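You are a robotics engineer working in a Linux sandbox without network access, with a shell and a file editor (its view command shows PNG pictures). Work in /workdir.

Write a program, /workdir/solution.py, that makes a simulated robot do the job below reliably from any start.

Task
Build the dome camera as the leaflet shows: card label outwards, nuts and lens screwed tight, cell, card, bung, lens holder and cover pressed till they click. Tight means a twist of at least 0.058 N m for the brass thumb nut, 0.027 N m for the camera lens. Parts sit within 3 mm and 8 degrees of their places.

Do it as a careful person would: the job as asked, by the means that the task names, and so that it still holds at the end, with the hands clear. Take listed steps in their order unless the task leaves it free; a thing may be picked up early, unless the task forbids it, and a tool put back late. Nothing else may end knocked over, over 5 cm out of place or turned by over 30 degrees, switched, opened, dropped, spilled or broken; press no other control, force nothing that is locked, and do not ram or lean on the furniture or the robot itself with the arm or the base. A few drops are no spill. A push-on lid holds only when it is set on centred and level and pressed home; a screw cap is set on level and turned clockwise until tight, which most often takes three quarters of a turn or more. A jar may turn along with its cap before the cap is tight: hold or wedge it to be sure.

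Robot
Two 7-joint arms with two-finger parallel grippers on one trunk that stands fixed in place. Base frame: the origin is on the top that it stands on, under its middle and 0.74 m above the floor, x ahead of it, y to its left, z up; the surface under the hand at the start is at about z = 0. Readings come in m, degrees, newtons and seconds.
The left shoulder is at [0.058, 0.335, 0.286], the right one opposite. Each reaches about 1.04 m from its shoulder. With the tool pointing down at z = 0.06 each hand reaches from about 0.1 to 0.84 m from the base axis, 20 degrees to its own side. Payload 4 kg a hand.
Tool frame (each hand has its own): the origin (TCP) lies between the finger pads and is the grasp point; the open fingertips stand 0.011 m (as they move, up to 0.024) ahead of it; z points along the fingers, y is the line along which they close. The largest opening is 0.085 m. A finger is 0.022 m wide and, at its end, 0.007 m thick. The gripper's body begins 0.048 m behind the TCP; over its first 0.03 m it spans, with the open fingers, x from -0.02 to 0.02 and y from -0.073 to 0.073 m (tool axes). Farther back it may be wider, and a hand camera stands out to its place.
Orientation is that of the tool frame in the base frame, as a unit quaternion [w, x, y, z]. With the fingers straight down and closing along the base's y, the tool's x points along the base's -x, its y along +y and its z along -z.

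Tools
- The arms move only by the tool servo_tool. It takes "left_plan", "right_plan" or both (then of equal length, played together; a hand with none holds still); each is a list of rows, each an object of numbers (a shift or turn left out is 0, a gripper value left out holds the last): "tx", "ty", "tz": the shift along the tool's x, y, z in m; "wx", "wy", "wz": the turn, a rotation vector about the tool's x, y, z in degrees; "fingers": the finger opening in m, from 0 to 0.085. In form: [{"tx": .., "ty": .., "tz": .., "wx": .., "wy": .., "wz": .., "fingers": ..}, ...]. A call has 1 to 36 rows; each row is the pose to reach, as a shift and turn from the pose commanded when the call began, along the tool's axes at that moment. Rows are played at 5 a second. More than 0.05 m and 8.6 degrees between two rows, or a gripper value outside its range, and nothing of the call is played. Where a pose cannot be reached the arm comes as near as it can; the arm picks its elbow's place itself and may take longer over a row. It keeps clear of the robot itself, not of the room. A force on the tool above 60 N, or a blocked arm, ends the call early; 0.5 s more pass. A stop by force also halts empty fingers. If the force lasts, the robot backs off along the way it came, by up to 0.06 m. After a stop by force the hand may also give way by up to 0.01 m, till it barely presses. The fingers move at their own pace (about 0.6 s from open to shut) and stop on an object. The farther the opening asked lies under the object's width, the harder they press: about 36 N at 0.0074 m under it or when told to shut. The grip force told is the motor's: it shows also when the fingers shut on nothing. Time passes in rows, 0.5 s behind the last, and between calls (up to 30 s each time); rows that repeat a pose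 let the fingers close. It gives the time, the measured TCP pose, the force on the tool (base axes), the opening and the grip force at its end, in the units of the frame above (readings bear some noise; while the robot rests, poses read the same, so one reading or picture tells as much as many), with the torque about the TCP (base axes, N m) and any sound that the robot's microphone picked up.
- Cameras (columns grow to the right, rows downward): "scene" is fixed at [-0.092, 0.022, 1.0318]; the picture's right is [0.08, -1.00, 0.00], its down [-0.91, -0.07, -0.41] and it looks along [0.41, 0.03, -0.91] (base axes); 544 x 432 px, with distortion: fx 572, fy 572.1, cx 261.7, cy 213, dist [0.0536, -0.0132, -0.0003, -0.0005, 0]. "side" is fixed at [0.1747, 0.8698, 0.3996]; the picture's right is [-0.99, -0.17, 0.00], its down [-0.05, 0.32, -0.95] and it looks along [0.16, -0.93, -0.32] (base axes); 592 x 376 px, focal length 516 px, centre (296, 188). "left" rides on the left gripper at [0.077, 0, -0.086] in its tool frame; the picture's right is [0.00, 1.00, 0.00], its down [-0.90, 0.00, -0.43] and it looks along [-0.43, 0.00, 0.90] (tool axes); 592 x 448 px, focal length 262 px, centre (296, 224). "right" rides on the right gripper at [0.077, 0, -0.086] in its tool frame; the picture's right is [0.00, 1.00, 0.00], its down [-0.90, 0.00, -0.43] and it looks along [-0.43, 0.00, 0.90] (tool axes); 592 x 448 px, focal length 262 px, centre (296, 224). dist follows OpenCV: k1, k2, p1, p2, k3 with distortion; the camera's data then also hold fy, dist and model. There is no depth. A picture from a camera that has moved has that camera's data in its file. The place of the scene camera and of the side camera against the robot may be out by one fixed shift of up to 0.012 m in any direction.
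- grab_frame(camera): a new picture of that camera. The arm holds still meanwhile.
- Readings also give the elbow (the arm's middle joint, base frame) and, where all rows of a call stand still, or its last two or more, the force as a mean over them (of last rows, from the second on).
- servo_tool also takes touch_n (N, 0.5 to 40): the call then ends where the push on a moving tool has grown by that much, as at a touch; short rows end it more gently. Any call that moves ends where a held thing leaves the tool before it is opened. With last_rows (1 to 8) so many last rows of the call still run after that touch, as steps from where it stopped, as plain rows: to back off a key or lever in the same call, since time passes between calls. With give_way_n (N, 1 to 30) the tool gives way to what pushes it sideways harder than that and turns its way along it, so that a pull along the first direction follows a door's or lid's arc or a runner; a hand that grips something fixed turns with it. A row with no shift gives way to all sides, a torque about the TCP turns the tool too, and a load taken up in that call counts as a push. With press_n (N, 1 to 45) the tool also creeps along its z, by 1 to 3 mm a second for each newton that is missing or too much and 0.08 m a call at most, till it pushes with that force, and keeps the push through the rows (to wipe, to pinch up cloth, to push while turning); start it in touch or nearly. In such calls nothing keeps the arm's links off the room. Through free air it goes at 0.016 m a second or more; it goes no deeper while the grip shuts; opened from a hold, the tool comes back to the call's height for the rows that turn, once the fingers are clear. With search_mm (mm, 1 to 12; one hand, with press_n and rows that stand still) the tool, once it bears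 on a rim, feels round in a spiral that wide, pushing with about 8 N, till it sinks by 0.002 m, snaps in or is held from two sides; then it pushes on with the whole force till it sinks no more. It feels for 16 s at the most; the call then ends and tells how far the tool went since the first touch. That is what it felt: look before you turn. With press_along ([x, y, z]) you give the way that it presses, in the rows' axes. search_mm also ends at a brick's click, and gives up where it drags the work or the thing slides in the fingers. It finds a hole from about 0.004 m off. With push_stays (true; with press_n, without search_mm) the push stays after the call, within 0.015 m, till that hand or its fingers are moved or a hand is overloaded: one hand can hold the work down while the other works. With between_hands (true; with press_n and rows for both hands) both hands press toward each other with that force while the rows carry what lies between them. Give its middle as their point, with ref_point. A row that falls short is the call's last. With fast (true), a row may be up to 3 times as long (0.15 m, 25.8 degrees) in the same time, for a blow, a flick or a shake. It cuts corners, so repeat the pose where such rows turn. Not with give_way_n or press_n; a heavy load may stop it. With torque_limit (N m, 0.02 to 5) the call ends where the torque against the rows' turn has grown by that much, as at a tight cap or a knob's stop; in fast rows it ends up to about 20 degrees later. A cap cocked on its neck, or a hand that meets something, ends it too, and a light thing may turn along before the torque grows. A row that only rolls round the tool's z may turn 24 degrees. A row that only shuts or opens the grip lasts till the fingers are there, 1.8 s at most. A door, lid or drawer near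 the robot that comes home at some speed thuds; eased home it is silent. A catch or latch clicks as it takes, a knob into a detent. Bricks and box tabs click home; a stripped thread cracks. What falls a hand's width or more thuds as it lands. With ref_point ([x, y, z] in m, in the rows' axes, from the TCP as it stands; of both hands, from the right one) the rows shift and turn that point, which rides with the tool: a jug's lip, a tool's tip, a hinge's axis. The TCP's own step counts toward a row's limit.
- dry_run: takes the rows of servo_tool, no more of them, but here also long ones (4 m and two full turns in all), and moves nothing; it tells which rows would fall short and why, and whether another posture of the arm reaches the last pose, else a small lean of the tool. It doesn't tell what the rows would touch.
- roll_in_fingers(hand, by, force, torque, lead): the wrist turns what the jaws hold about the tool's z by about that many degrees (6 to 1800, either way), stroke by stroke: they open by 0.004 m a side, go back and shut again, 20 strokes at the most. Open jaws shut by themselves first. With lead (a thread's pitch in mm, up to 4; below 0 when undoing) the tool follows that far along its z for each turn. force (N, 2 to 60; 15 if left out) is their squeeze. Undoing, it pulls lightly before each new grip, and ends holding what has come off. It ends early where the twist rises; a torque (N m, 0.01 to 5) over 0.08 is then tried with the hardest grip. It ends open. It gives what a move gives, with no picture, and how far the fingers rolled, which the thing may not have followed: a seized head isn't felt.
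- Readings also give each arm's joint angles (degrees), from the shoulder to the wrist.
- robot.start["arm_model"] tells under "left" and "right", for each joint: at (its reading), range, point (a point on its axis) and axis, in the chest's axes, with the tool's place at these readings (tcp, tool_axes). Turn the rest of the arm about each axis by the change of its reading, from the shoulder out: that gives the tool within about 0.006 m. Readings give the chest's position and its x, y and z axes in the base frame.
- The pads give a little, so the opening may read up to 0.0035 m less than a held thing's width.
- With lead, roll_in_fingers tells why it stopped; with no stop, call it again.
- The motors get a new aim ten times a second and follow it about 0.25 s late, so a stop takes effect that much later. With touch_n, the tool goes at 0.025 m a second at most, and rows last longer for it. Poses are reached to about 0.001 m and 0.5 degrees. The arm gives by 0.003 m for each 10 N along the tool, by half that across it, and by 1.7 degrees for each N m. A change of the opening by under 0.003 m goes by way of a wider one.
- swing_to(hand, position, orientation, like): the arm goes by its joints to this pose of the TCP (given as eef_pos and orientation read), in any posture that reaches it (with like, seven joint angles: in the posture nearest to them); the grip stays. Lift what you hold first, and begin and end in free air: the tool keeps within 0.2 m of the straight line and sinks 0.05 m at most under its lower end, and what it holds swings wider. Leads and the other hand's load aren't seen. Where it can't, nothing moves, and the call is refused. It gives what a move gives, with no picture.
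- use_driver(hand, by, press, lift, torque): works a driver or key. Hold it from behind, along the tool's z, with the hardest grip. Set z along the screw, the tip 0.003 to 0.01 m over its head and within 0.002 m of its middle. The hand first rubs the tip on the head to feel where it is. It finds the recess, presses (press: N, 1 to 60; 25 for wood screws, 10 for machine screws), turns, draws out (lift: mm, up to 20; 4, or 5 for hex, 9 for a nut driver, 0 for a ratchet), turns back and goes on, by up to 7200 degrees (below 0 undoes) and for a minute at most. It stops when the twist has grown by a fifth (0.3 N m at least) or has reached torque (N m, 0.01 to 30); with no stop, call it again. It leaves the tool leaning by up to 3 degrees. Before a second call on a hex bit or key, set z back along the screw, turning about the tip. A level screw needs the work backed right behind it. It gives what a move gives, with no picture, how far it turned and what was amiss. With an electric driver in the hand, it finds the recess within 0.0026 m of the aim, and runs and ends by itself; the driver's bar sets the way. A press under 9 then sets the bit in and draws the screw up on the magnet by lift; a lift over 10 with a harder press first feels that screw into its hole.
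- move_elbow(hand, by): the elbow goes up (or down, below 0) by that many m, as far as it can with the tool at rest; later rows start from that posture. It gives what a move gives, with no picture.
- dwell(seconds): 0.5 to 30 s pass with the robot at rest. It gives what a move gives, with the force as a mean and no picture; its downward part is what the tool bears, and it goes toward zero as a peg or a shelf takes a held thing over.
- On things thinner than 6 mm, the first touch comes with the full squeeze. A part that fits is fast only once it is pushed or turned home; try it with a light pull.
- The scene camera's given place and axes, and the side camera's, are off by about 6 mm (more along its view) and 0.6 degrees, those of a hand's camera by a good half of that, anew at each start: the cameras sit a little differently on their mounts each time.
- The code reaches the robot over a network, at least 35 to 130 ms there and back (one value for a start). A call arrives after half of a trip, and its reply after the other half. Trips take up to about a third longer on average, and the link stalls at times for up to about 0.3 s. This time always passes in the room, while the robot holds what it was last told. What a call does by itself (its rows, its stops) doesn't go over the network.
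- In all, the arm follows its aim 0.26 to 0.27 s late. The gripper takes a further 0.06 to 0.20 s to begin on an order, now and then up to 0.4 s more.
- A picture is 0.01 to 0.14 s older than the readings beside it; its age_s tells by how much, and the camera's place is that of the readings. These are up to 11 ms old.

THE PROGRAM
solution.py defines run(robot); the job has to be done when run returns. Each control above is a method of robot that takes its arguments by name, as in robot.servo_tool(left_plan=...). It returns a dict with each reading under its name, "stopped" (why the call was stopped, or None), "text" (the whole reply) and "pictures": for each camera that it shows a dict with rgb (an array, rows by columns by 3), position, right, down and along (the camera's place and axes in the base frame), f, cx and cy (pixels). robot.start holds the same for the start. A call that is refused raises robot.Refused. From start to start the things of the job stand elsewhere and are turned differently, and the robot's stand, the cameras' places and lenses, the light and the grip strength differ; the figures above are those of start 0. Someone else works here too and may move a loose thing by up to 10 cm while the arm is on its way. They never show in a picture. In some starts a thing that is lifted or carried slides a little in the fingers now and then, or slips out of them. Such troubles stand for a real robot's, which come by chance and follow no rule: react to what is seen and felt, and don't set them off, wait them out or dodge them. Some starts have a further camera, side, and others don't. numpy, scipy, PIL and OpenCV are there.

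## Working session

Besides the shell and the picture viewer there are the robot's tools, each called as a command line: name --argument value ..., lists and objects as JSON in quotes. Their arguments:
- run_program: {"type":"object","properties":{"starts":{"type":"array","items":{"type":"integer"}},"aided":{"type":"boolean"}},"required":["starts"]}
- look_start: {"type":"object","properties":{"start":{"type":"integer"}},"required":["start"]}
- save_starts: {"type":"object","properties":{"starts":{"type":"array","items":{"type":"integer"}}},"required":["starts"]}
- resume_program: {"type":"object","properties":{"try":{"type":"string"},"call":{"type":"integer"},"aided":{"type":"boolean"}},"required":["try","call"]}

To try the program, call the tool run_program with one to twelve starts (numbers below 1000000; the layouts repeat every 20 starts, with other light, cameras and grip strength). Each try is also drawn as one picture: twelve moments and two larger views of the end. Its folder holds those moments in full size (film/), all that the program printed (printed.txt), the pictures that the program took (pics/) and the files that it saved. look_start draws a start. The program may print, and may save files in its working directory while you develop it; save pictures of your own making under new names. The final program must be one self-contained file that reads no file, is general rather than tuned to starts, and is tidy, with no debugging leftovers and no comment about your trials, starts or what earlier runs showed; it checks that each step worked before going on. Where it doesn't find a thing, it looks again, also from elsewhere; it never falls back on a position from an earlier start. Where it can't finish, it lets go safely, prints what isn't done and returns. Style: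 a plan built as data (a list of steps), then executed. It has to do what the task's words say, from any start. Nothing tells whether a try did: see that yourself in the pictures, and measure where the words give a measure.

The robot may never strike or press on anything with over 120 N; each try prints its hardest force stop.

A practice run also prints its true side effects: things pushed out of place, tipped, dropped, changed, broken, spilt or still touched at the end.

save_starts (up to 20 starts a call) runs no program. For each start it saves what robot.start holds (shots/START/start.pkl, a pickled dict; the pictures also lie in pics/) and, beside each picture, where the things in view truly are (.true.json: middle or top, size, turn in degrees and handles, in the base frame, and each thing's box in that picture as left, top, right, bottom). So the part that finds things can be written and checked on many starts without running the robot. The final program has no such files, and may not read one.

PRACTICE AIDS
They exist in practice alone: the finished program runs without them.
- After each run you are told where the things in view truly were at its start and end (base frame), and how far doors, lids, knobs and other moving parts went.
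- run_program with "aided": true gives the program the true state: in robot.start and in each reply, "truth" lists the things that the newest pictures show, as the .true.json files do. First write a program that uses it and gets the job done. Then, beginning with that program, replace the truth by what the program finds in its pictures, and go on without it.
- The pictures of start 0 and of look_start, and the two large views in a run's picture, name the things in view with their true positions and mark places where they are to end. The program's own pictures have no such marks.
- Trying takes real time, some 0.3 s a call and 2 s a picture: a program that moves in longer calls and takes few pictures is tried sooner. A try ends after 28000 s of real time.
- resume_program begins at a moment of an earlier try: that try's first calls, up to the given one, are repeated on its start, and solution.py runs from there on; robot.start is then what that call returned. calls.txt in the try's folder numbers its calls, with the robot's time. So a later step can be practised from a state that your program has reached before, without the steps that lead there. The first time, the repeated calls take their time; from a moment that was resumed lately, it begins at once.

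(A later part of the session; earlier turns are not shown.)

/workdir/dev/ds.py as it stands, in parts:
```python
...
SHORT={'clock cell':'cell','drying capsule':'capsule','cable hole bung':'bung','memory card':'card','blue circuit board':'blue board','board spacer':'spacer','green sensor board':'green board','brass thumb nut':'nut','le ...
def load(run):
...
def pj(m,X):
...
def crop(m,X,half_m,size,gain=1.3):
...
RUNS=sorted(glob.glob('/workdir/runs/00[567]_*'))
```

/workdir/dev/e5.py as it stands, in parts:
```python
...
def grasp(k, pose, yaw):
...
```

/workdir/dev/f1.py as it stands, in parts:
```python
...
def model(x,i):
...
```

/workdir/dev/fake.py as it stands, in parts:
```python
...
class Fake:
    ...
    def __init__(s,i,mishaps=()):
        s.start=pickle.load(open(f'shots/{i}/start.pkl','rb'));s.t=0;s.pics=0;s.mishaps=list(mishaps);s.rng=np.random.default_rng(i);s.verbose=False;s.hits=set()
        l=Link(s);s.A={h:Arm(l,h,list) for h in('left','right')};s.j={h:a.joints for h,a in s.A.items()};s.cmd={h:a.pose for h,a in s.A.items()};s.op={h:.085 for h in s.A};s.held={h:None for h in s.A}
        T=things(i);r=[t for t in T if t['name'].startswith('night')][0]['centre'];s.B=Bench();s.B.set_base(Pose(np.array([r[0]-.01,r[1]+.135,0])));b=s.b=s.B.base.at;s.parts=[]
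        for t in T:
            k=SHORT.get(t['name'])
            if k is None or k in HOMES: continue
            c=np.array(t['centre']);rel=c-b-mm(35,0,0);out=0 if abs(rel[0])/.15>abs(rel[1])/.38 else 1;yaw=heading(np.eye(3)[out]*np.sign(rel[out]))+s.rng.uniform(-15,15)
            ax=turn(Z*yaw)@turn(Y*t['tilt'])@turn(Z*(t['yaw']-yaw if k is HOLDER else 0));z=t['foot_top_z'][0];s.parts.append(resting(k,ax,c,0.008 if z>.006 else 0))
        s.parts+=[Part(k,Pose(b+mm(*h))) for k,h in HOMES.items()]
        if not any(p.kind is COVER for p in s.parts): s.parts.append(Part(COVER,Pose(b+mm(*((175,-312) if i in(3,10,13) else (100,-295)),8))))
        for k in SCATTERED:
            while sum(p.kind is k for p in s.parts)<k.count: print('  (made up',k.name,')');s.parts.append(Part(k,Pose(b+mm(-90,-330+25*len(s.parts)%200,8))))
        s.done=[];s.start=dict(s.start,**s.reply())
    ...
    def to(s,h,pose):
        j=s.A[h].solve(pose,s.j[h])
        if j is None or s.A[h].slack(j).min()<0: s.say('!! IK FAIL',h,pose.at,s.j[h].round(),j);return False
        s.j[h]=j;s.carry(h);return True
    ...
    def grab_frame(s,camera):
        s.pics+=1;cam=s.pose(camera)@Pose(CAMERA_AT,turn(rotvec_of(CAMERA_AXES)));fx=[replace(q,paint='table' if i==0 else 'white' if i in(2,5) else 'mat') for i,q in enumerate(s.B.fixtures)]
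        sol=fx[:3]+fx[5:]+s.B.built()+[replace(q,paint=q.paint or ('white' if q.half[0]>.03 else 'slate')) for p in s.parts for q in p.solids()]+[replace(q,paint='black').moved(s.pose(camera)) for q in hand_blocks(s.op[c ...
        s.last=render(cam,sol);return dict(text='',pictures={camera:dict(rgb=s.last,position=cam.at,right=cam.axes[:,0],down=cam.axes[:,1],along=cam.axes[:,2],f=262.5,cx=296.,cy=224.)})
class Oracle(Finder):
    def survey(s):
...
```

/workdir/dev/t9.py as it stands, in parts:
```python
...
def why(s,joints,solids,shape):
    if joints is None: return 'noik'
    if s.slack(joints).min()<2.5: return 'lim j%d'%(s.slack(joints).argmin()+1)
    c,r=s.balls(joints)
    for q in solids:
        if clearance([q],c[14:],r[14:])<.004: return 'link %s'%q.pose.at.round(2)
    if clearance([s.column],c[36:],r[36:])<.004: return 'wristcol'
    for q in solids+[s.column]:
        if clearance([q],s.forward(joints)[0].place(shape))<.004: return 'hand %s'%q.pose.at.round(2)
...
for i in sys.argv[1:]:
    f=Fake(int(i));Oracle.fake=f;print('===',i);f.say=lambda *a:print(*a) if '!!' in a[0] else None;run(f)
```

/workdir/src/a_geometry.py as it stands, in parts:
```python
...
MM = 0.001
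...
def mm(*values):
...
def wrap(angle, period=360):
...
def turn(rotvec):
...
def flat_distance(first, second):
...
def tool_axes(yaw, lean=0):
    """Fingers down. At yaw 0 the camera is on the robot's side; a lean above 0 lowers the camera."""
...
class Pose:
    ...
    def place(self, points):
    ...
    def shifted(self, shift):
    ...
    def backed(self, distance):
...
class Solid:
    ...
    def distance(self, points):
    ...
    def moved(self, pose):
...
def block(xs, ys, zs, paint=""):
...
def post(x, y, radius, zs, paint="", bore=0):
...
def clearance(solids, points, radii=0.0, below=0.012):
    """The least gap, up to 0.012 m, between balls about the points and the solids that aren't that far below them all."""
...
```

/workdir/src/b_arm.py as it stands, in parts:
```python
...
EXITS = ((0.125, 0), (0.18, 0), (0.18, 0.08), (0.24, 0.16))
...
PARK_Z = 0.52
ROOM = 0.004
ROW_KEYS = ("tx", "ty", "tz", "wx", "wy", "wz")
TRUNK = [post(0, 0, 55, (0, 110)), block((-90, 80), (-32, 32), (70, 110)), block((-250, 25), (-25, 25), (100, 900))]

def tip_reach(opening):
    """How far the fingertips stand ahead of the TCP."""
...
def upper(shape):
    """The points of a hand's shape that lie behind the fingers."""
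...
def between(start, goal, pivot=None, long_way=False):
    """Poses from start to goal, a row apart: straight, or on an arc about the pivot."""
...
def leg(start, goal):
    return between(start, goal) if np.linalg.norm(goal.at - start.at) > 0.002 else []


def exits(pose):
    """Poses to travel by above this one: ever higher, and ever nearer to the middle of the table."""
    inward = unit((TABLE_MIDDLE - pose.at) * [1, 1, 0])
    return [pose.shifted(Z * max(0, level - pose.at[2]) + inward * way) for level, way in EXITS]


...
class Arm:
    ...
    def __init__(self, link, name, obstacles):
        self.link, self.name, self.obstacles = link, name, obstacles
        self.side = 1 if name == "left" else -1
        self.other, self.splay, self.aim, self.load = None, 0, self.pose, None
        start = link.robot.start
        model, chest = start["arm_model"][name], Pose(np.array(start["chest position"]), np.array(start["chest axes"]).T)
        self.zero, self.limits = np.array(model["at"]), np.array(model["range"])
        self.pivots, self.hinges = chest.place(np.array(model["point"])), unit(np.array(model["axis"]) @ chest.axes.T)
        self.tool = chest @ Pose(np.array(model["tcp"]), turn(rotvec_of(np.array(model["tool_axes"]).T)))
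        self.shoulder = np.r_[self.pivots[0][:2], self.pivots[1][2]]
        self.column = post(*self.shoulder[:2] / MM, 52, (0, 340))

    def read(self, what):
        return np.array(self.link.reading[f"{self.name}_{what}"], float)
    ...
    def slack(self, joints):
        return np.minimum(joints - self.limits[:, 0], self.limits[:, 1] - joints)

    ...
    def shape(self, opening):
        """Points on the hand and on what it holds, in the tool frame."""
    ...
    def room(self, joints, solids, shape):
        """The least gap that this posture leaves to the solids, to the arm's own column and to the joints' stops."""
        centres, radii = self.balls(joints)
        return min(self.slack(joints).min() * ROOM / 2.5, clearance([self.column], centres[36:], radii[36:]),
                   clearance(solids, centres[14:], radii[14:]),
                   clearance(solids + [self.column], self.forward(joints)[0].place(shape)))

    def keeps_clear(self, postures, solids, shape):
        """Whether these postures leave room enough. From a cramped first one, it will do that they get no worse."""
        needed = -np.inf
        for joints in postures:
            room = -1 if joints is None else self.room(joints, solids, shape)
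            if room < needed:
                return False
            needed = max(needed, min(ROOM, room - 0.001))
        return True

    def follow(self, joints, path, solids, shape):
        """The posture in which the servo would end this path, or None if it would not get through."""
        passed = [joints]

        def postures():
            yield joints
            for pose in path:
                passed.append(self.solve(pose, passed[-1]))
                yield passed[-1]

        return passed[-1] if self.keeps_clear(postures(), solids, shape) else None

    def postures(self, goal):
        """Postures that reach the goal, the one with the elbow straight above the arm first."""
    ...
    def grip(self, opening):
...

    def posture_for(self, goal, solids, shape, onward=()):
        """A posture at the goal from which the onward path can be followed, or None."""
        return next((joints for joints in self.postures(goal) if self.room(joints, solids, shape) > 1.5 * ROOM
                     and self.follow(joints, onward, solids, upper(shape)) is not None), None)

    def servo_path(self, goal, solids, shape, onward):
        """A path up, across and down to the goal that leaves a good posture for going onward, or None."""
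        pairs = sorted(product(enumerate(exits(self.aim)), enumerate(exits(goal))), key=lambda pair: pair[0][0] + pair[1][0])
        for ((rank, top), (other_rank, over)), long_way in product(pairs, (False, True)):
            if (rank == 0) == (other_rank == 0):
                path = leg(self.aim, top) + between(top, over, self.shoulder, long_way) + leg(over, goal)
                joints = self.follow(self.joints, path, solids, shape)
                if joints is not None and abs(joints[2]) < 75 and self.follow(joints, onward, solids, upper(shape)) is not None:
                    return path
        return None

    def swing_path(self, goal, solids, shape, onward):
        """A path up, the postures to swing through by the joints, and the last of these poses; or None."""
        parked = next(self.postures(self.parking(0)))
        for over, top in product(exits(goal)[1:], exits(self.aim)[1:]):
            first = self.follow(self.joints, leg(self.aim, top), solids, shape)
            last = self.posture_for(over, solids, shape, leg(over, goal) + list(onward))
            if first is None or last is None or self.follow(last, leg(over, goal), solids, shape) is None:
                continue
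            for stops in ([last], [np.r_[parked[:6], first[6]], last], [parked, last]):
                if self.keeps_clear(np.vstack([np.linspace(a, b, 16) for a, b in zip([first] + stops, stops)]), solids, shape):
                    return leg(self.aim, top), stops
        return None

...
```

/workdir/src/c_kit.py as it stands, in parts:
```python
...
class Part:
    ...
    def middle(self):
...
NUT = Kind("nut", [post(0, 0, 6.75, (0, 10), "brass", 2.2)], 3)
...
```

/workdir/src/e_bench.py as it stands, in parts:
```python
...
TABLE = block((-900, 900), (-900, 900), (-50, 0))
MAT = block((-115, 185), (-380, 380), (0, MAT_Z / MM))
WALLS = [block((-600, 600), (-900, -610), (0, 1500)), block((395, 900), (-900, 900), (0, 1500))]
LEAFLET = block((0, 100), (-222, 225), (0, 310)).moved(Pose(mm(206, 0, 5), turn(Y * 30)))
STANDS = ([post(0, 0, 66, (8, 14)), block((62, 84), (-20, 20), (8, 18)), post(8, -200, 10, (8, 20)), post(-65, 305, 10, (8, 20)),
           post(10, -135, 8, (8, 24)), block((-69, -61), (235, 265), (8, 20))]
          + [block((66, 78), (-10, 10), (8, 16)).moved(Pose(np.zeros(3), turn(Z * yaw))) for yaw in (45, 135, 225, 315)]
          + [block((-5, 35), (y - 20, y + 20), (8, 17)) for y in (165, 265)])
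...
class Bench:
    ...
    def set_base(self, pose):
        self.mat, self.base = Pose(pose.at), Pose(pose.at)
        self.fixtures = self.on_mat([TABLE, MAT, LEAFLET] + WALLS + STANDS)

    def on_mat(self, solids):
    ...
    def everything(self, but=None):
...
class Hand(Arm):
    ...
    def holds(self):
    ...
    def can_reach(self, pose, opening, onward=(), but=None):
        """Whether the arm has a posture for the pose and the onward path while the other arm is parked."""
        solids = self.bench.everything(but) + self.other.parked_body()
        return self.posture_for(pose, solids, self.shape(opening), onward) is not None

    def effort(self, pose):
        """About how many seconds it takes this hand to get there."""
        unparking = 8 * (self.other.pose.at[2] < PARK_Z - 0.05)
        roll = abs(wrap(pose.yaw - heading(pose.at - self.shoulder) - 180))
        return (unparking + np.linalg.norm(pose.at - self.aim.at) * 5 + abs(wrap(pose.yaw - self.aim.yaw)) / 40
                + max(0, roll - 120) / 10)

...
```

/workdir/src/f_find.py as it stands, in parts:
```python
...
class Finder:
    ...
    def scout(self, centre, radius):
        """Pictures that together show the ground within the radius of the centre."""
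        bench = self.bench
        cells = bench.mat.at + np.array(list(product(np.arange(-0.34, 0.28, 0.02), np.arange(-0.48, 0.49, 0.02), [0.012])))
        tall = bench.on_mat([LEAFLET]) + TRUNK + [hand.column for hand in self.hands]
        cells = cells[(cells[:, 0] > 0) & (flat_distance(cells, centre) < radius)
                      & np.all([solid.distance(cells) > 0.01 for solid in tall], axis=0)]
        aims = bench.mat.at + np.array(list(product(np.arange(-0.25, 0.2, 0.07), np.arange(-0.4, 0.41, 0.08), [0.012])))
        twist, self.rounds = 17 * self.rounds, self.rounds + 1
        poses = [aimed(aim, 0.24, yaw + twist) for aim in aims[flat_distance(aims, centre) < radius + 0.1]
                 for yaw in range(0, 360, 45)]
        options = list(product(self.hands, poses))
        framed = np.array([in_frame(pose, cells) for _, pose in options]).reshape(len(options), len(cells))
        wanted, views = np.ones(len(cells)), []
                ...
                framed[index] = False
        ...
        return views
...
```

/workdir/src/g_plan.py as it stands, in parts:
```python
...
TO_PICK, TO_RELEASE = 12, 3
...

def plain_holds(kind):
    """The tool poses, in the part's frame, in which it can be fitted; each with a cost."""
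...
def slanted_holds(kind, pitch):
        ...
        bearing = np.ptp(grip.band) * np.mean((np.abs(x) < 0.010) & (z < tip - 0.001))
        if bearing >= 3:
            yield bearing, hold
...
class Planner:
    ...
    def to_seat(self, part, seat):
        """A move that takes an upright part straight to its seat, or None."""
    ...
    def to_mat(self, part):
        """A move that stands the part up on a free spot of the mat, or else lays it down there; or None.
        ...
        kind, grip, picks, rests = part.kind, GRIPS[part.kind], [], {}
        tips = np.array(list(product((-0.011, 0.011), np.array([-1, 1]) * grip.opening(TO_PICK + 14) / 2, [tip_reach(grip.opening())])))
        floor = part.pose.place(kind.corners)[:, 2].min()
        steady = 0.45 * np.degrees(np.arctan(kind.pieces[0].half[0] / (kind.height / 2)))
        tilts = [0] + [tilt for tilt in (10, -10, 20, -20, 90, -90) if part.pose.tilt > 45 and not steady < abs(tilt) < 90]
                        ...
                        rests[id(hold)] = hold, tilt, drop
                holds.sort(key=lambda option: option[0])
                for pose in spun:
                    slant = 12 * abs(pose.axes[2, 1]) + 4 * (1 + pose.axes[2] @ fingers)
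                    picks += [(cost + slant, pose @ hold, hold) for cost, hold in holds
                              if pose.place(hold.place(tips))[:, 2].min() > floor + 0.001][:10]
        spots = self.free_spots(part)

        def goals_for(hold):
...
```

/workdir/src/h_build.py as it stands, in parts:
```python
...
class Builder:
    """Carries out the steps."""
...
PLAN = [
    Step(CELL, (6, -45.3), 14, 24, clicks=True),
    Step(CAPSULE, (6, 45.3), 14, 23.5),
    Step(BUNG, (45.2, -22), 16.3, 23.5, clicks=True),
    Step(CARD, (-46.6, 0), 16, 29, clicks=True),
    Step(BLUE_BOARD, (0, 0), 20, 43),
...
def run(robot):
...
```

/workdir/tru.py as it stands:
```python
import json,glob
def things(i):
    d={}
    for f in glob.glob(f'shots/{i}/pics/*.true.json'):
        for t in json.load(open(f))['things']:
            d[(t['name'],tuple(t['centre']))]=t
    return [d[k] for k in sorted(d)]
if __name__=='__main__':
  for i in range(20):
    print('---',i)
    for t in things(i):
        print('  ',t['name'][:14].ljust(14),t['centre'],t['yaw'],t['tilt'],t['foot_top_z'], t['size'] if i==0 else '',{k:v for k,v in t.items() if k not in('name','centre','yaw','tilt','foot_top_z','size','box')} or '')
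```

```bash
cd /workdir; python - <<'EOF'
p='src/b_arm.py'; s=open(p).read()
s=s.replace('''        self.zero, self.limits = np.array(model["at"]), np.array(model["range"])
''','''        self.zero, self.limits = np.array(model["at"]), np.clip(model["range"], -EASY_RANGES[:, None], EASY_RANGES[:, None])
''')
s=s.replace("ROOM = 0.004\n","ROOM = 0.004\nEASY_RANGES = np.array([140, 180, 105, 180, 180, 180, 180])\n")
s=s.replace('''        self.column = post(*self.shoulder[:2] / MM, 52, (0, 340))
''','''        self.column = post(*self.shoulder[:2] / MM, 52, (0, 340))
        self.far_side = block((-250, 50), (0, -600 * self.side), (100, 900))
''')
s=s.replace("clearance(solids, centres[14:], radii[14:]),","clearance(solids + [self.far_side], centres[14:], radii[14:]),")
s=s.replace("def keeps_clear(self, postures, solids, shape):","def keeps_clear(self, postures, solids, shape, wanted=ROOM):")
s=s.replace("min(ROOM, room - 0.001)","min(wanted, room - 0.001)")
s=s.replace("def follow(self, joints, path, solids, shape):","def follow(self, joints, path, solids, shape, wanted=ROOM):")
s=s.replace("self.keeps_clear(postures(), solids, shape)","self.keeps_clear(postures(), solids, shape, wanted)")
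s=s.replace("def posture_for(self, goal, solids, shape, onward=()):","def posture_for(self, goal, solids, shape, onward=(), wanted=ROOM):")
s=s.replace('''self.room(joints, solids, shape) > 1.5 * ROOM
                     and self.follow(joints, onward, solids, upper(shape)) is not None''','''self.room(joints, solids, shape) > wanted + 0.001
                     and self.follow(joints, onward, solids, upper(shape), wanted) is not None''')
open(p,'w').write(s)
p='src/e_bench.py'; s=open(p).read()
s=s.replace("self.shape(opening), onward) is not None","self.shape(opening), onward, 1.75 * ROOM) is not None")
open(p,'w').write(s)
p='src/g_plan.py'; s=open(p).read()
s=s.replace("if bearing >= 3:","if bearing >= 2:")
a=s.index("        tips = np.array(list(product((-0.011"); b=s.index("        steady =")
s=s[:a]+'''        tips = fingertips(grip.opening(TO_PICK), grip.opening())
        near = [solid for solid in self.bench.everything(part) if solid.distance(part.middle[None])[0] < kind.radius + 0.04]
'''+s[b:]
s=s.replace('''                holds.sort(key=lambda option: option[0])
                for pose in spun:
                    slant = 12 * abs(pose.axes[2, 1]) + 4 * (1 + pose.axes[2] @ fingers)
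                    picks += [(cost + slant, pose @ hold, hold) for cost, hold in holds
                              if pose.place(hold.place(tips))[:, 2].min() > floor + 0.001][:10]
''','''                holds.sort(key=lambda option: option[0])
                points = np.reshape([hold.place(tips) for _, hold in holds], (-1, 3))
                for pose in spun:
                    gaps = np.min([solid.distance(pose.place(points)) for solid in near], axis=0).reshape(-1, len(tips))
                    slant = 12 * abs(pose.axes[2, 1]) + 4 * (1 + pose.axes[2] @ fingers)
                    picks += [(holds[i][0] + slant, pose @ holds[i][1], holds[i][1]) for i in np.flatnonzero(gaps.min(axis=1) > 0.001)[:6]]
''')
s=s.replace('''def plain_holds''','''def fingertips(*openings):
    """Points round the ends of the pads at these openings."""
    rim = mm(*[(x, 0, 0) for x in (-11, -4, 4, 11)], *product((-11, 11), [0], (-4, -8, -12, -16)))
    return np.vstack([rim + Y * side * (opening / 2 + thick) + Z * tip_reach(opening)
                      for opening, side, thick in product(openings, (1, -1), (0, 0.007))])


def plain_holds''')
open(p,'w').write(s)
s=open('dev/t9.py').read()
s=s.replace("if '!!' in a[0] else None;run(f)","if '!!' in a[0] or 'SET' in a[0] or 'GRIP' in a[0] and (a[-2]!='tool tilt 0' or a[-1]!='part tilt 0') else None;t0=time.time();run(f);print('cpu',round(time.time()-t0),'sim',round(f.t),flush=True)")
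open('dev/t9.py','w').write(s)
s=open('dev/fake.py').read()
s=s.replace("if j is None or s.A[h].slack(j).min()<0:","if j is None or np.any(np.abs(j)>[175,126,175,145,175,117,175]):")
open('dev/fake.py','w').write(s)
EOF
cd dev; (timeout 570 python t9.py 17 10 6 7 16 1 2 3 4 5 > ../v/p0.txt 2>&1 &); timeout 570 python t9.py 0 19 8 9 11 12 13 14 15 18 > ../v/p1.txt 2>&1; sleep 5; cat ../v/p0.txt ../v/p1.txt | cut -c1-300 | grep -v "^SET.*tilt 0 drop -\?0.[012]" | grep -v "GRIP.*tool tilt [12]0 part tilt 0"| head -120
```

```text
  (made up nut )
  (made up lens )
=== 17
!! IK FAIL left [0.3194 0.3239 0.063 ] [-137.  -24. -121.  135.  -35.   37.  165.] [-147.602   -29.6922 -132.466   138.5545  -48.4702   29.1828  177.7021]
Trying the cell again: the left arm did not get through: it fell short.
GRIP capsule left bear 10.3 dy -0.0 tool tilt 40 part tilt 90
SET capsule tilt 10 drop 0.0 tool tilt 40 [0.0701 0.0899 0.0209]
GRIP spacer right bear 9.1 dy -0.2 tool tilt 40 part tilt 90
SET spacer tilt 90 drop -0.0 tool tilt 40 [0.1   0.06  0.014]
GRIP spacer right bear 8.6 dy -0.1 tool tilt 20 part tilt 90
SET spacer tilt 20 drop 1.5 tool tilt 50 [0.07   0.09   0.0172]
The dome camera is built.
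cpu 29 sim 1205
=== 10
GRIP bung left bear 10.0 dy 0.0 tool tilt 30 part tilt 0
GRIP nut left bear 5.7 dy 0.3 tool tilt 50 part tilt 90
SET nut tilt 90 drop -0.0 tool tilt 50 [ 0.07   -0.09    0.0148]
GRIP nut left bear 8.1 dy 0.3 tool tilt 20 part tilt 90
SET nut tilt 20 drop -0.0 tool tilt 50 [ 0.07  -0.09   0.015]
The dome camera is built.
cpu 37 sim 1247
=== 6
GRIP cell right bear 22.6 dy -0.0 tool tilt 30 part tilt 0
GRIP spacer right bear 6.9 dy -0.3 tool tilt 40 part tilt 90
SET spacer tilt 90 drop -0.0 tool tilt 40 [0.07  0.09  0.014]
GRIP spacer right bear 8.6 dy -0.2 tool tilt 20 part tilt 90
SET spacer tilt 20 drop 1.5 tool tilt 50 [0.0701 0.0903 0.0172]
GRIP nut right bear 7.6 dy 0.2 tool tilt 20 part tilt 90
SET nut tilt 20 drop -0.0 tool tilt 50 [0.0701 0.0902 0.015 ]
GRIP lens holder right bear 8.1 dy -0.0 tool tilt 40 part tilt 0
The dome camera is built.
cpu 37 sim 1240
=== 7
GRIP nut right bear 8.1 dy 0.0 tool tilt 40 part tilt 0
GRIP nut right bear 7.6 dy -0.2 tool tilt 20 part tilt 90
SET nut tilt 20 drop 1.1 tool tilt 50 [0.07   0.09   0.0161]
The dome camera is built.
cpu 38 sim 1246
=== 16
GRIP capsule left bear 21.7 dy 0.0 tool tilt 40 part tilt 0
GRIP lens right bear 6.4 dy -0.0 tool tilt 40 part tilt 180
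SET lens tilt 90 drop -0.0 tool tilt 50 [ 0.13   -0.03    0.0179]
from [ 0.4188 -0.254   0.071 ] -120 [-55.  53. -37. 139.  78. -22.  13.] to [ 0.4704 -0.1647  0.089 ] -120 tilt 30 other [0.3401 0.3301 0.5199] [('lim j4', 22), ('hand [ 0.32 -0.92  0.75]', 6), ('lim j5', 4), ('hand [ 0.65 -0.17  0.11]', 3)]
Trying the lens again: the right arm has no clear way to its goal.
from [ 0.3959 -0.2938  0.1095] -120 [-68.  46. -41. 138. 113. -24. -18.] to [ 0.4754 -0.156   0.0816] 60 tilt 40 other [0.3401 0.3301 0.5199] [('lim j4', 22), ('hand [ 0.32 -0.92  0.75]', 6), ('lim j5', 4), ('hand [ 0.65 -0.17  0.11]', 3)]
Trying the lens again: the right arm has no clear way to its goal.
from [ 0.3959 -0.2938  0.1095] -120 [-68.  46. -41. 138. 113. -24. -18.] to [ 0.2123 -0.5649  0.52  ] -256 tilt 0 other [0.3401 0.3301 0.5199] [('lim j4', 18), ('lim j6', 9), ('hand [ 0.32 -0.92  0.75]', 6), ('lim j5', 4), ('lim j7', 3), ('link [-0.11  0.    0.5 ]', 1)]
Trying the lens again: the right arm has no clear way to its goal.
from [ 0.3959 -0.2938  0.1095] -120 [-68.  46. -41. 138. 113. -24. -18.] to [ 0.2123 -0.5649  0.52  ] -256 tilt 0 other [0.3401 0.3301 0.5199] [('lim j4', 18), ('lim j6', 9), ('hand [ 0.32 -0.92  0.75]', 6), ('lim j5', 4), ('lim j7', 3), ('link [-0.11  0.    0.5 ]', 1)]
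Trying the lens again: the right arm has no clear way to its goal.
from [ 0.3959 -0.2938  0.1095] -120 [-68.  46. -41. 138. 113. -24. -18.] to [ 0.4704 -0.1647  0.089 ] -120 tilt 30 other [0.3401 0.3301 0.5199] [('lim j4', 22), ('hand [ 0.32 -0.92  0.75]', 6), ('lim j5', 4), ('hand [ 0.65 -0.17  0.11]', 3)]
Trying the lens again: the right arm has no clear way to its goal.
from [ 0.3959 -0.2938  0.1095] -120 [-68.  46. -41. 138. 113. -24. -18.] to [ 0.4754 -0.156   0.0816] 60 tilt 40 other [0.3401 0.3301 0.5199] [('lim j4', 22), ('hand [ 0.32 -0.92  0.75]', 6), ('lim j5', 4), ('hand [ 0.65 -0.17  0.11]', 3)]
Trying the lens again: the right arm has no clear way to its goal.
from [ 0.3959 -0.2938  0.1095] -120 [-68.  46. -41. 138. 113. -24. -18.] to [ 0.2123 -0.5649  0.52  ] -256 tilt 0 other [0.3401 0.3301 0.5199] [('lim j4', 18), ('lim j6', 9), ('hand [ 0.32 -0.92  0.75]', 6), ('lim j5', 4), ('lim j7', 3), ('link [-0.11  0.    0.5 ]', 1)]
Trying the lens again: the right arm has no clear way to its goal.
from [ 0.3959 -0.2938  0.1095] -120 [-68.  46. -41. 138. 113. -24. -18.] to [ 0.2123 -0.5649  0.52  ] -256 tilt 0 other [0.3401 0.3301 0.5199] [('lim j4', 18), ('lim j6', 9), ('hand [ 0.32 -0.92  0.75]', 6), ('lim j5', 4), ('lim j7', 3), ('link [-0.11  0.    0.5 ]', 1)]
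Trying the lens again: the right arm has no clear way to its goal.
from [ 0.3959 -0.2938  0.1095] -120 [-68.  46. -41. 138. 113. -24. -18.] to [ 0.4704 -0.1647  0.089 ] -120 tilt 30 other [0.3401 0.3301 0.5199] [('lim j4', 22), ('hand [ 0.32 -0.92  0.75]', 6), ('lim j5', 4), ('hand [ 0.65 -0.17  0.11]', 3)]
Trying the lens again: the right arm has no clear way to its goal.
from [ 0.3959 -0.2938  0.1095] -120 [-68.  46. -41. 138. 113. -24. -18.] to [ 0.4754 -0.156   0.0816] 60 tilt 40 other [0.3401 0.3301 0.5199] [('lim j4', 22), ('hand [ 0.32 -0.92  0.75]', 6), ('lim j5', 4), ('hand [ 0.65 -0.17  0.11]', 3)]
Trying the lens again: the right arm has no clear way to its goal.
from [ 0.3959 -0.2938  0.1095] -120 [-68.  46. -41. 138. 113. -24. -18.] to [ 0.2123 -0.5649  0.52  ] -256 tilt 0 other [0.3401 0.3301 0.5199] [('lim j4', 18), ('lim j6', 9), ('hand [ 0.32 -0.92  0.75]', 6), ('lim j5', 4), ('lim j7', 3), ('link [-0.11  0.    0.5 ]', 1)]
Trying the lens again: the right arm has no clear way to its goal.
Stopped, because the lens does not go into its place. Not fitted: lens, collar, cover.
from [ 0.3959 -0.2938  0.1095] -120 [-68.  46. -41. 138. 113. -24. -18.] to [ 0.2123 -0.5649  0.52  ] -256 tilt 0 other [0.3401 0.3301 0.5199] [('lim j4', 18), ('lim j6', 9), ('hand [ 0.32 -0.92  0.75]', 6), ('lim j5', 4), ('lim j7', 3), ('link [-0.11  0.    0.5 ]', 1)]
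cpu 98 sim 974
=== 1
The dome camera is built.
cpu 25 sim 1170
=== 0
Stopped, because no hand can take hold of the nut. Not fitted: nut, lens holder, lamp ring, lens, collar, cover.
cpu 16 sim 635
=== 19
Stopped, because no hand can take hold of the nut. Not fitted: nut, lens holder, lamp ring, lens, collar, cover.
cpu 12 sim 621
=== 8
The dome camera is built.
cpu 16 sim 1151
=== 9
The dome camera is built.
cpu 31 sim 1208
=== 11
GRIP capsule left bear 21.7 dy 0.0 tool tilt 40 part tilt 0
GRIP nut right bear 8.1 dy -0.0 tool tilt 30 part tilt 0
GRIP lens holder right bear 8.1 dy 0.0 tool tilt 40 part tilt 0
The dome camera is built.
cpu 31 sim 1206
=== 12
GRIP collar left bear 15.4 dy 0.0 tool tilt 0 part tilt 30
The dome camera is built.
cpu 29 sim 1160
=== 13
GRIP bung left bear 10.0 dy -0.0 tool tilt 30 part tilt 0
The dome camera is built.
cpu 35 sim 1201
=== 14
GRIP spacer right bear 9.1 dy -0.3 tool tilt 30 part tilt 0
The dome camera is built.
cpu 29 sim 1185
=== 15
GRIP nut right bear 8.1 dy -0.0 tool tilt 40 part tilt 0
The dome camera is built.
cpu 26 sim 1170
=== 18
GRIP capsule right bear 20.6 dy 0.0 tool tilt 40 part tilt 0
The dome camera is built.
cpu 38 sim 1209
```

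```bash
cd /workdir; python - <<'EOF'
p='src/b_arm.py'; s=open(p).read()
s=s.replace('''    return [pose.shifted(Z * max(0, level - pose.at[2]) + inward * way) for level, way in EXITS]''','''    attitudes = [pose.axes] + [tool_axes(pose.yaw)] * int(pose.tilt < 165)
    return [Pose(pose.at + Z * max(0, level - pose.at[2]) + inward * way, axes) for level, way in EXITS for axes in attitudes]''')
s=s.replace('''"""Poses to travel by above this one: ever higher, and ever nearer to the middle of the table."""''','''"""Poses to travel by above this one: ever higher, ever nearer to the middle of the table, and also upright."""''')
s=s.replace('''    return between(start, goal) if np.linalg.norm(goal.at - start.at) > 0.002 else []''','''    """Up or down between two poses. The tool turns at the upper end."""
    corner = Pose(*((goal.at, start.axes) if goal.at[2] > start.at[2] else (start.at, goal.axes)))
    return [pose for a, b in ((start, corner), (corner, goal)) for pose in between(a, b)
            if np.linalg.norm(b.at - a.at) > 0.002 or not np.allclose(a.axes, b.axes)]''')
s=s.replace('''    corner = Pose(*((goal.at, start.axes) if goal.at[2] > start.at[2] else (start.at, goal.axes)))
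    return [pose for a, b in ((start, corner), (corner, goal)) for pose in between(a, b)
            if np.linalg.norm(b.at - a.at) > 0.002 or not np.allclose(a.axes, b.axes)]''','''    return between(start, goal) if np.linalg.norm(goal.at - start.at) > 0.002 or not np.allclose(start.axes, goal.axes) else []''').replace('''    """Up or down between two poses. The tool turns at the upper end."""
''','')
s=s.replace('''            if (rank == 0) == (other_rank == 0):
                path = leg(self.aim, top) + between(top, over, self.shoulder, long_way) + leg(over, goal)
                joints = self.follow(self.joints, path, solids, shape)
                if joints is not None and abs(joints[2]) < 75 and self.follow(joints, onward, solids, upper(shape)) is not None:
                    return path
''','''            path = leg(self.aim, top) + between(top, over, self.shoulder, long_way) + leg(over, goal)
            joints = self.follow(self.joints, path, solids, shape)
            if joints is not None and abs(joints[2]) < 75 and self.follow(joints, onward, solids, upper(shape)) is not None:
                return path
''')
s=s.replace('''        pairs = sorted(product(enumerate(exits(self.aim)), enumerate(exits(goal))), key=lambda pair: pair[0][0] + pair[1][0])
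        for ((rank, top), (other_rank, over)), long_way in product(pairs, (False, True)):''','''        pairs = sorted(product(enumerate(exits(self.aim)), enumerate(exits(goal))), key=lambda pair: pair[0][0] + pair[1][0])
        for ((_, top), (_, over)), long_way in product(pairs[:12], (False, True)):''')
s=s.replace("for over, top in product(exits(goal)[1:], exits(self.aim)[1:]):","for over, top in product(*([pose for pose in exits(end) if pose.at[2] > 0.15] for end in (goal, self.aim))):")
s=s.replace('''        return np.minimum(joints - self.limits[:, 0], self.limits[:, 1] - joints)''','''        """How far the joints are from their stops, and the shoulder from its dead point."""
        return min(*(joints - self.limits[:, 0]), *(self.limits[:, 1] - joints), np.hypot(joints[1], abs(joints[2]) - 90) - 20)''')
s=s.replace("self.slack(joints).min() * ROOM","self.slack(joints) * ROOM")
open(p,'w').write(s)
p='src/e_bench.py'; s=open(p).read()
s=s.replace('''        return (unparking + np.linalg.norm(pose.at - self.aim.at) * 5 + abs(wrap(pose.yaw - self.aim.yaw)) / 40
                + max(0, roll - 120) / 10)''','''        folding = max(0, 0.3 - flat_distance(pose.backed(0.31).at, self.shoulder))
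        return (unparking + np.linalg.norm(pose.at - self.aim.at) * 5 + abs(wrap(pose.yaw - self.aim.yaw)) / 40
                + max(0, roll - 120) / 10 + 80 * folding)''')
open(p,'w').write(s)
s=open('dev/t9.py').read()
s=s.replace("if s.slack(joints).min()<2.5: return 'lim j%d'%(s.slack(joints).argmin()+1)","if s.slack(joints)<2.5: return 'lim j%d'%(np.minimum(joints-s.limits[:,0],s.limits[:,1]-joints).argmin()+1)")
open('dev/t9.py','w').write(s)
EOF
cat > dev/t10.py <<'EOF'
from fake import *
import fake
fake.Finder=Oracle
for i in (0,19):
    f=Fake(i);Oracle.fake=f;B=Builder(f);B.finder.survey()
    for p in B.bench.loose:
        if p.kind is NUT:
            m=B.planner.to_seat(p,PLAN[9].seat) or B.planner.to_mat(p);print(i,(p.middle-f.b)*1e3,p.pose.tilt,m and (m.grasp.yaw,180-m.grasp.tilt))
    print([(p.kind.name,((p.middle-f.b)*1e3).round()) for p in B.bench.loose if p.middle[0]-f.b[0]>.05 and p.middle[1]<f.b[1]])
EOF
cd dev; python t10.py; ls ../runs/006_start0/pics | head -3; python - <<'EOF'
from ds import *
from mont import mont
s,ms=load('/workdir/runs/006_start0');X=np.array([0.518,-0.205,0.005]);ims=[]
for m in ms:
    u,d=pj(m,X)
    if d[()]>0.05 and d<0.3 and 30<u[0]<560 and 30<u[1]<420: ims.append(crop(m,X,0.05,380));print(m['tag'],m['position'])
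cv2.imwrite('/workdir/v/a.png',np.hstack(ims[:4]))
EOF
```

```text
0 [-229. -237.    5.] 0.0 (np.float64(-164.50417093414416), np.float64(9.999999999999972))
0 [126. -50.  13.] 0.0 (np.float64(-50.60189282399182), np.float64(0.0))
0 [ 198. -235.    5.] 0.0 None
[('spacer', array([161., -31.,  14.])), ('nut', array([126., -50.,  13.])), ('nut', array([ 198., -235.,    5.])), ('cover', array([ 100., -295.,   53.]))]
19 [-108.   58.   13.] 0.0 (np.float64(46.80145812367576), np.float64(0.0))
19 [-101.   15.   13.] 0.0 (np.float64(54.31630374939334), np.float64(0.0))
19 [  46. -331.   13.] 0.0 None
[('cover', array([ 100., -295.,   53.]))]
000_left.json
000_left.png
000_right.json
calib [0.2492 0.0298 0.1728]
survey [ 0.301  -0.1137  0.2728]
close brass thumb nut [ 0.4855 -0.2751  0.1648]
close cover [ 0.418  -0.1785  0.2392]
calib [0.2465 0.0283 0.1767]
close board spacer [0.5277 0.0976 0.1747]
```

View /workdir/v/a.png

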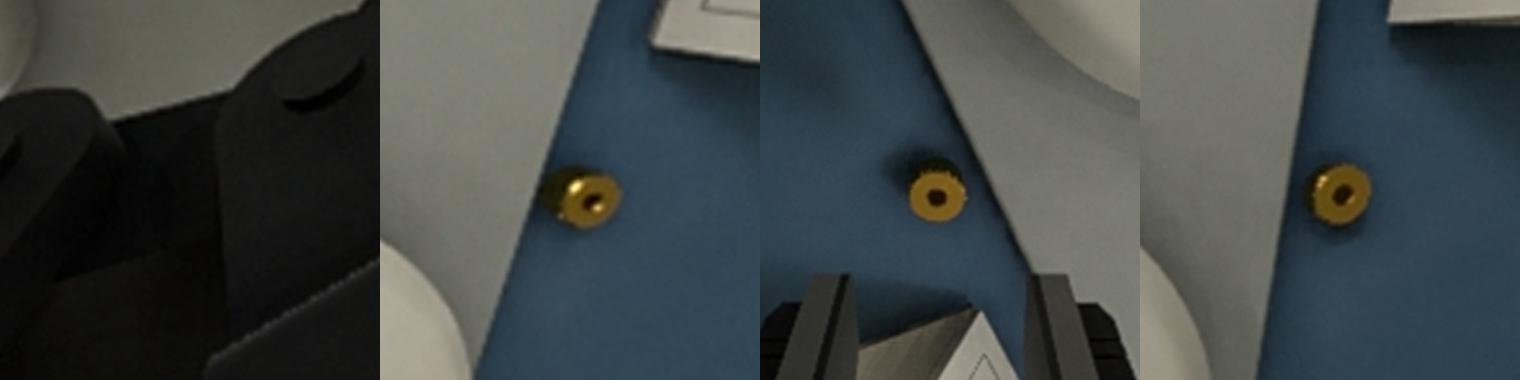

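```bash
cd /workdir; python - <<'EOF'
import sys; sys.path.insert(0,'dev')
from mont import mont
import cv2,numpy as np
ims=[cv2.imread(f'shots/{i}/pics/000_scene.png')[60:380,220:544] for i in range(20)]
rows=[np.hstack([cv2.putText(cv2.resize(np.clip(ims[r*7+c]*1.3,0,255).astype(np.uint8) if r*7+c<20 else ims[0]*0,(220,217)),str(r*7+c),(3,15),0,.5,(0,255,255)) for c in range(7)]) for r in range(3)]
cv2.imwrite('v/b.png',np.vstack(rows))
EOF
```

```text
(no output)
```

View /workdir/v/b.png

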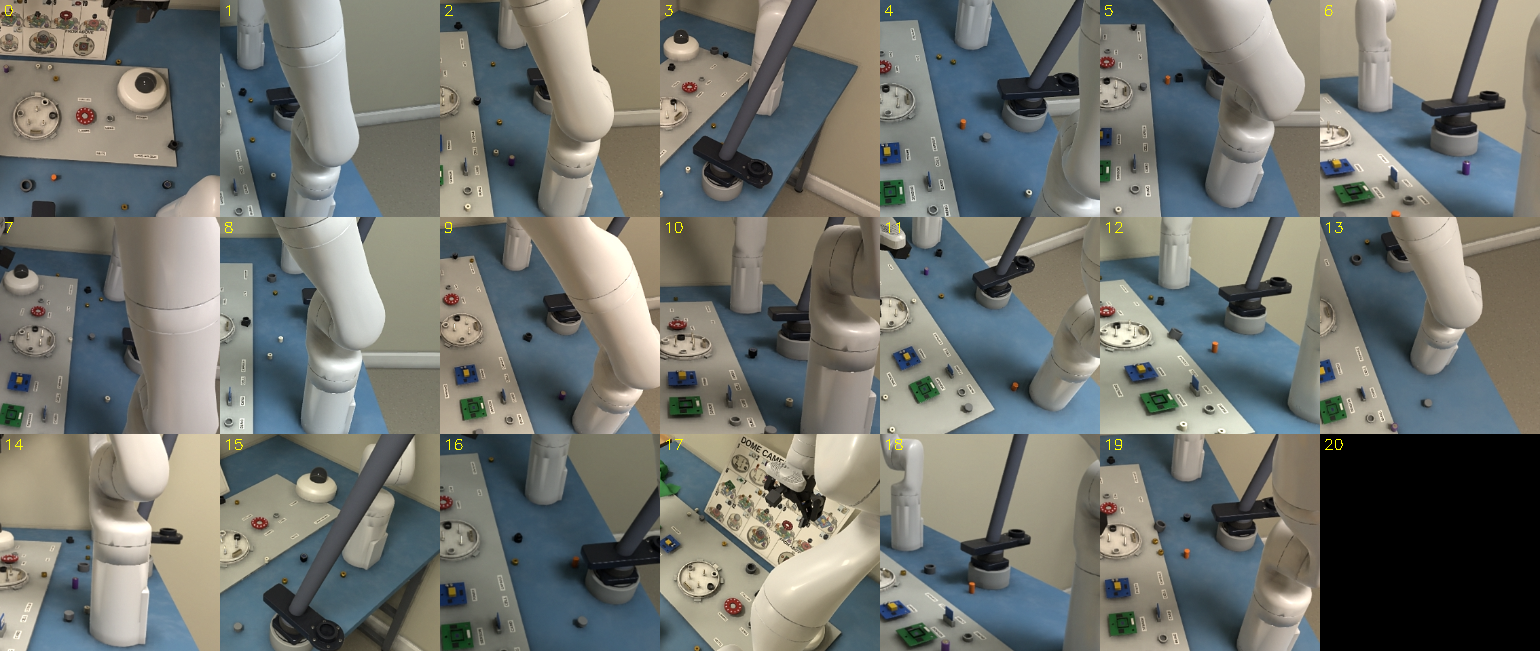

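```bash
cd /workdir/dev; python - <<'EOF'
from ds import *
import sys,os; sys.path.insert(0,'/workdir'); os.chdir('/workdir')
from tru import things
for r in RUNS+sorted(glob.glob('/workdir/runs/010*')):
    s,ms=load(r);i=int(r.split('start')[-1])%20;ring=[t for t in things(i) if t['name'].startswith('night')][0]['centre'];b=np.array([ring[0]-.01,ring[1]+.135,0]);seen={}
    for m in ms:
        for t in m['truth'] or []:
            if any(k in t['name'] for k in('leaflet','cover','base')) or t['name'] not in SHORT: seen.setdefault(t['name'],(((np.array(t['centre'])-b)*1e3).round().tolist(),t['size'],t['yaw'],t['tilt']))
    print(r[-11:],seen)
EOF
```

```text
005_start13 {}
/005_start6 {}
/006_start0 {}
006_start10 {}
006_start12 {}
006_start16 {}
006_start17 {'dome cover': ([100.0, -295.0, 53.0], [0.132, 0.132, 0.09], -90.0, 0), 'dome camera leaflet': ([310.0, -4.0, 133.0], [0.42, 0.193, 0.265], -89.0, 0), 'dome camera base': ([7.0, -0.0, 26.0], [0.132, 0.145, 0.035], -90.0, 0), 'dome camera kit board': ([35.0, -0.0, 11.0], [0.76, 0.3, 0.021], -90.0, 0)}
006_start19 {}
/006_start3 {'dome cover': ([175.0, -312.0, 53.0], [0.132, 0.132, 0.09], 170.0, 0)}
/006_start7 {}
007_start25 {}
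007_start42 {}
/007_start5 {}
010_start20 {}
010_start22 {}
010_start25 {}
010_start40 {}
010_start42 {}
010_start45 {}
010_start60 {}
010_start62 {}
```

```bash
cd /workdir; python - <<'EOF'
p='src/e_bench.py'; s=open(p).read()
s=s.replace('''LEAFLET = block((0, 100), (-222, 225), (0, 310)).moved(Pose(mm(206, 0, 5), turn(Y * 30)))''','''LEAFLET = [block((0, 100), ys, zs).moved(Pose(mm(206, 0, 5), turn(Y * 30)))
           for ys, zs in (((-205, 208), (0, 35)), ((-225, 228), (35, 310)))]''')
s=s.replace("self.on_mat([TABLE, MAT, LEAFLET] + WALLS + STANDS)","self.on_mat([TABLE, MAT] + LEAFLET + WALLS + STANDS)")
open(p,'w').write(s)
p='src/f_find.py'; s=open(p).read()
s=s.replace("on_mat([LEAFLET])","on_mat(LEAFLET)")
open(p,'w').write(s)
s=open('dev/fake.py').read()
s=s.replace("'white' if i in(2,5) else","'white' if i in(2,3,6) else").replace("sol=fx[:3]+fx[5:]","sol=fx[:4]+fx[6:]").replace("if i in(3,10,13) else","if i in(3,10,13,19) else")
open('dev/fake.py','w').write(s)
EOF
cd dev; (timeout 570 python t9.py 17 10 6 7 16 1 2 3 4 5 > ../v/p0.txt 2>&1 &); timeout 570 python t9.py 0 19 8 9 11 12 13 14 15 18 > ../v/p1.txt 2>&1; sleep 100; cat ../v/p0.txt ../v/p1.txt | cut -c1-260 | grep -vE "^(SET|GRIP)" | awk '!s[$0]++ || /built/' | tr '\n' ' ' | sed 's/===/\n===/g; s/from/\nfrom/g' | head -50
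```

```text
  (made up nut )   (made up lens ) 
=== 17 The dome camera is built. cpu 25 sim 1198 
=== 10 The dome camera is built. cpu 43 sim 1264 
=== 6 The dome camera is built. cpu 33 sim 1236 
=== 7 The dome camera is built. cpu 31 sim 1246 
=== 16 The dome camera is built. cpu 42 sim 1245 
=== 1 The dome camera is built. cpu 18 sim 1169 
=== 2 The dome camera is built. cpu 15 sim 1167 
=== 3 The dome camera is built. cpu 31 sim 1259 
=== 4 The dome camera is built. cpu 14 sim 1161 
=== 5 The dome camera is built. cpu 13 sim 1156 
=== 0 The dome camera is built. cpu 21 sim 1162 
=== 19 The dome camera is built. cpu 20 sim 1152 
=== 8 The dome camera is built. cpu 17 sim 1150 
=== 9 The dome camera is built. cpu 26 sim 1194 
=== 11 The dome camera is built. cpu 28 sim 1225 
=== 12 The dome camera is built. cpu 23 sim 1165 
=== 13 The dome camera is built. cpu 27 sim 1201 
=== 14 The dome camera is built. cpu 21 sim 1185 
=== 15 The dome camera is built. cpu 16 sim 1170 
=== 18 The dome camera is built. cpu 25 sim 1232 
```

```bash
cd /workdir; cp -r src src_old2; (timeout 570 python dev/fake.py full 17 > v/p0.txt 2>&1 &); timeout 570 python dev/fake.py full 0 slip:capsule move:nut > v/p1.txt 2>&1; sleep 5; cat v/p0.txt v/p1.txt | cut -c1-200 | tail -100
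```

```text
  (made up nut )
  (made up lens )
=== layout 17 [ 0.27 -0.02  0.  ]
  t 223 GRIP cell left bear 10.7 dy -0.0 tool tilt 0 part tilt 0
  t 237 FIT cell left err [-0.  0.  0.] yaw 88 tilt 0
  t 255 GRIP capsule left bear 10.3 dy -0.1 tool tilt 40 part tilt 90
  t 283 SET capsule tilt 90 drop -0.0 tool tilt 40 [0.1    0.06   0.0145]
  t 306 GRIP capsule left bear 10.3 dy -0.0 tool tilt 30 part tilt 90
  t 318 SET capsule tilt 170 drop -0.0 tool tilt 50 [0.1    0.06   0.0209]
  t 336 GRIP capsule left bear 22.9 dy -0.0 tool tilt 10 part tilt 170
  t 346 SET capsule tilt 180 drop 0.0 tool tilt 0 [0.07   0.0902 0.02  ]
  t 360 GRIP capsule left bear 11.4 dy 0.2 tool tilt 0 part tilt 180
  t 370 FIT capsule left err [-0.1 -0.  20.3] yaw 90 tilt 180
  t 370 !! HIT left fixture -0.9 [0.2757 0.0253 0.0471]
  t 370 !! HIT left fixture -0.9 [0.2757 0.0253 0.0471]
Trying the capsule again: it is not seen in its place.
Stopped, because the capsule is not to be found. Not fitted: capsule, bung, card, blue board, spacer, spacer, spacer, green board, nut, nut, nut, lens holder, lamp ring, lens, collar, cover.
--- done 2 sim 752 cpu 352 pics 132
=== layout 0 [0.32 0.03 0.  ]
  t 152 GRIP cell left bear 10.7 dy -0.3 tool tilt 0 part tilt 0
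  t 165 FIT cell left err [ 0.  -0.1  0. ] yaw 1 tilt 0
  t 181 GRIP capsule left bear 12.6 dy -0.0 tool tilt 0 part tilt 0
  t 182 ~~ slips capsule
Trying the capsule again: it slipped out of the fingers.
  t 213 GRIP capsule left bear 11.4 dy 0.0 tool tilt 30 part tilt 90
  t 231 SET capsule tilt 10 drop 0.2 tool tilt 50 [ 0.07   -0.12    0.0211]
  t 247 GRIP capsule left bear 11.4 dy -0.0 tool tilt 40 part tilt 0
  t 268 SET capsule tilt 90 drop 0.3 tool tilt 50 [ 0.0699 -0.0899  0.0147]
  t 289 GRIP capsule left bear 11.4 dy -0.3 tool tilt 30 part tilt 90
  t 301 SET capsule tilt 170 drop -0.0 tool tilt 50 [ 0.0699 -0.0901  0.0209]
  t 319 GRIP capsule left bear 21.7 dy -0.1 tool tilt 10 part tilt 170
  t 330 SET capsule tilt 180 drop 0.0 tool tilt 0 [ 0.0704 -0.0899  0.02  ]
  t 343 GRIP capsule left bear 11.4 dy 0.2 tool tilt 0 part tilt 180
  t 354 FIT capsule left err [ 0.  -0.  20.5] yaw 134 tilt 180
  t 354 !! HIT left fixture -0.9 [0.3258 0.0754 0.047 ]
Trying the capsule again: it is not seen in its place.
Stopped, because the capsule is not to be found. Not fitted: capsule, bung, card, blue board, spacer, spacer, spacer, green board, nut, nut, nut, lens holder, lamp ring, lens, collar, cover.
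--- done 2 sim 877 cpu 359 pics 154
```

```bash
cd /workdir/dev; python - <<'EOF'
from ds import *
ims=[]
for r,names in (('006_start17',('capsule','spacer')),('010_start60',('capsule',)),('006_start7',('nut',)),('006_start10',('nut',)),('006_start0',('capsule','cell')),('006_start12',('collar',)),('006_start16',('lens',))):
    s,ms=load('/workdir/runs/'+r)
    for n in names:
        c=[]
        for m in ms:
            for t in m['truth'] or []:
                if SHORT.get(t['name'])==n and (t['tilt']>10 or r=='006_start0'):
                    u,d=pj(m,t['centre'])
                    if 0.05<d<.22 and 20<u[0]<570 and 20<u[1]<300: c.append((float(d),len(c),m,t))
        for d,_,m,t in sorted(c)[:3 if n=='capsule' else 2]:
            ims.append(cv2.putText(crop(m,t['centre'],0.022,250,1.5),'%s %s d%.2f t%d'%(r[-3:],n,d,t['tilt']),(3,15),0,.5,(0,255,255)))
while len(ims)%6: ims.append(ims[0]*0)
cv2.imwrite('/workdir/v/a.png',np.vstack([np.hstack(ims[i:i+6]) for i in range(0,len(ims),6)]));print(len(ims))
EOF
```

```text
24
```

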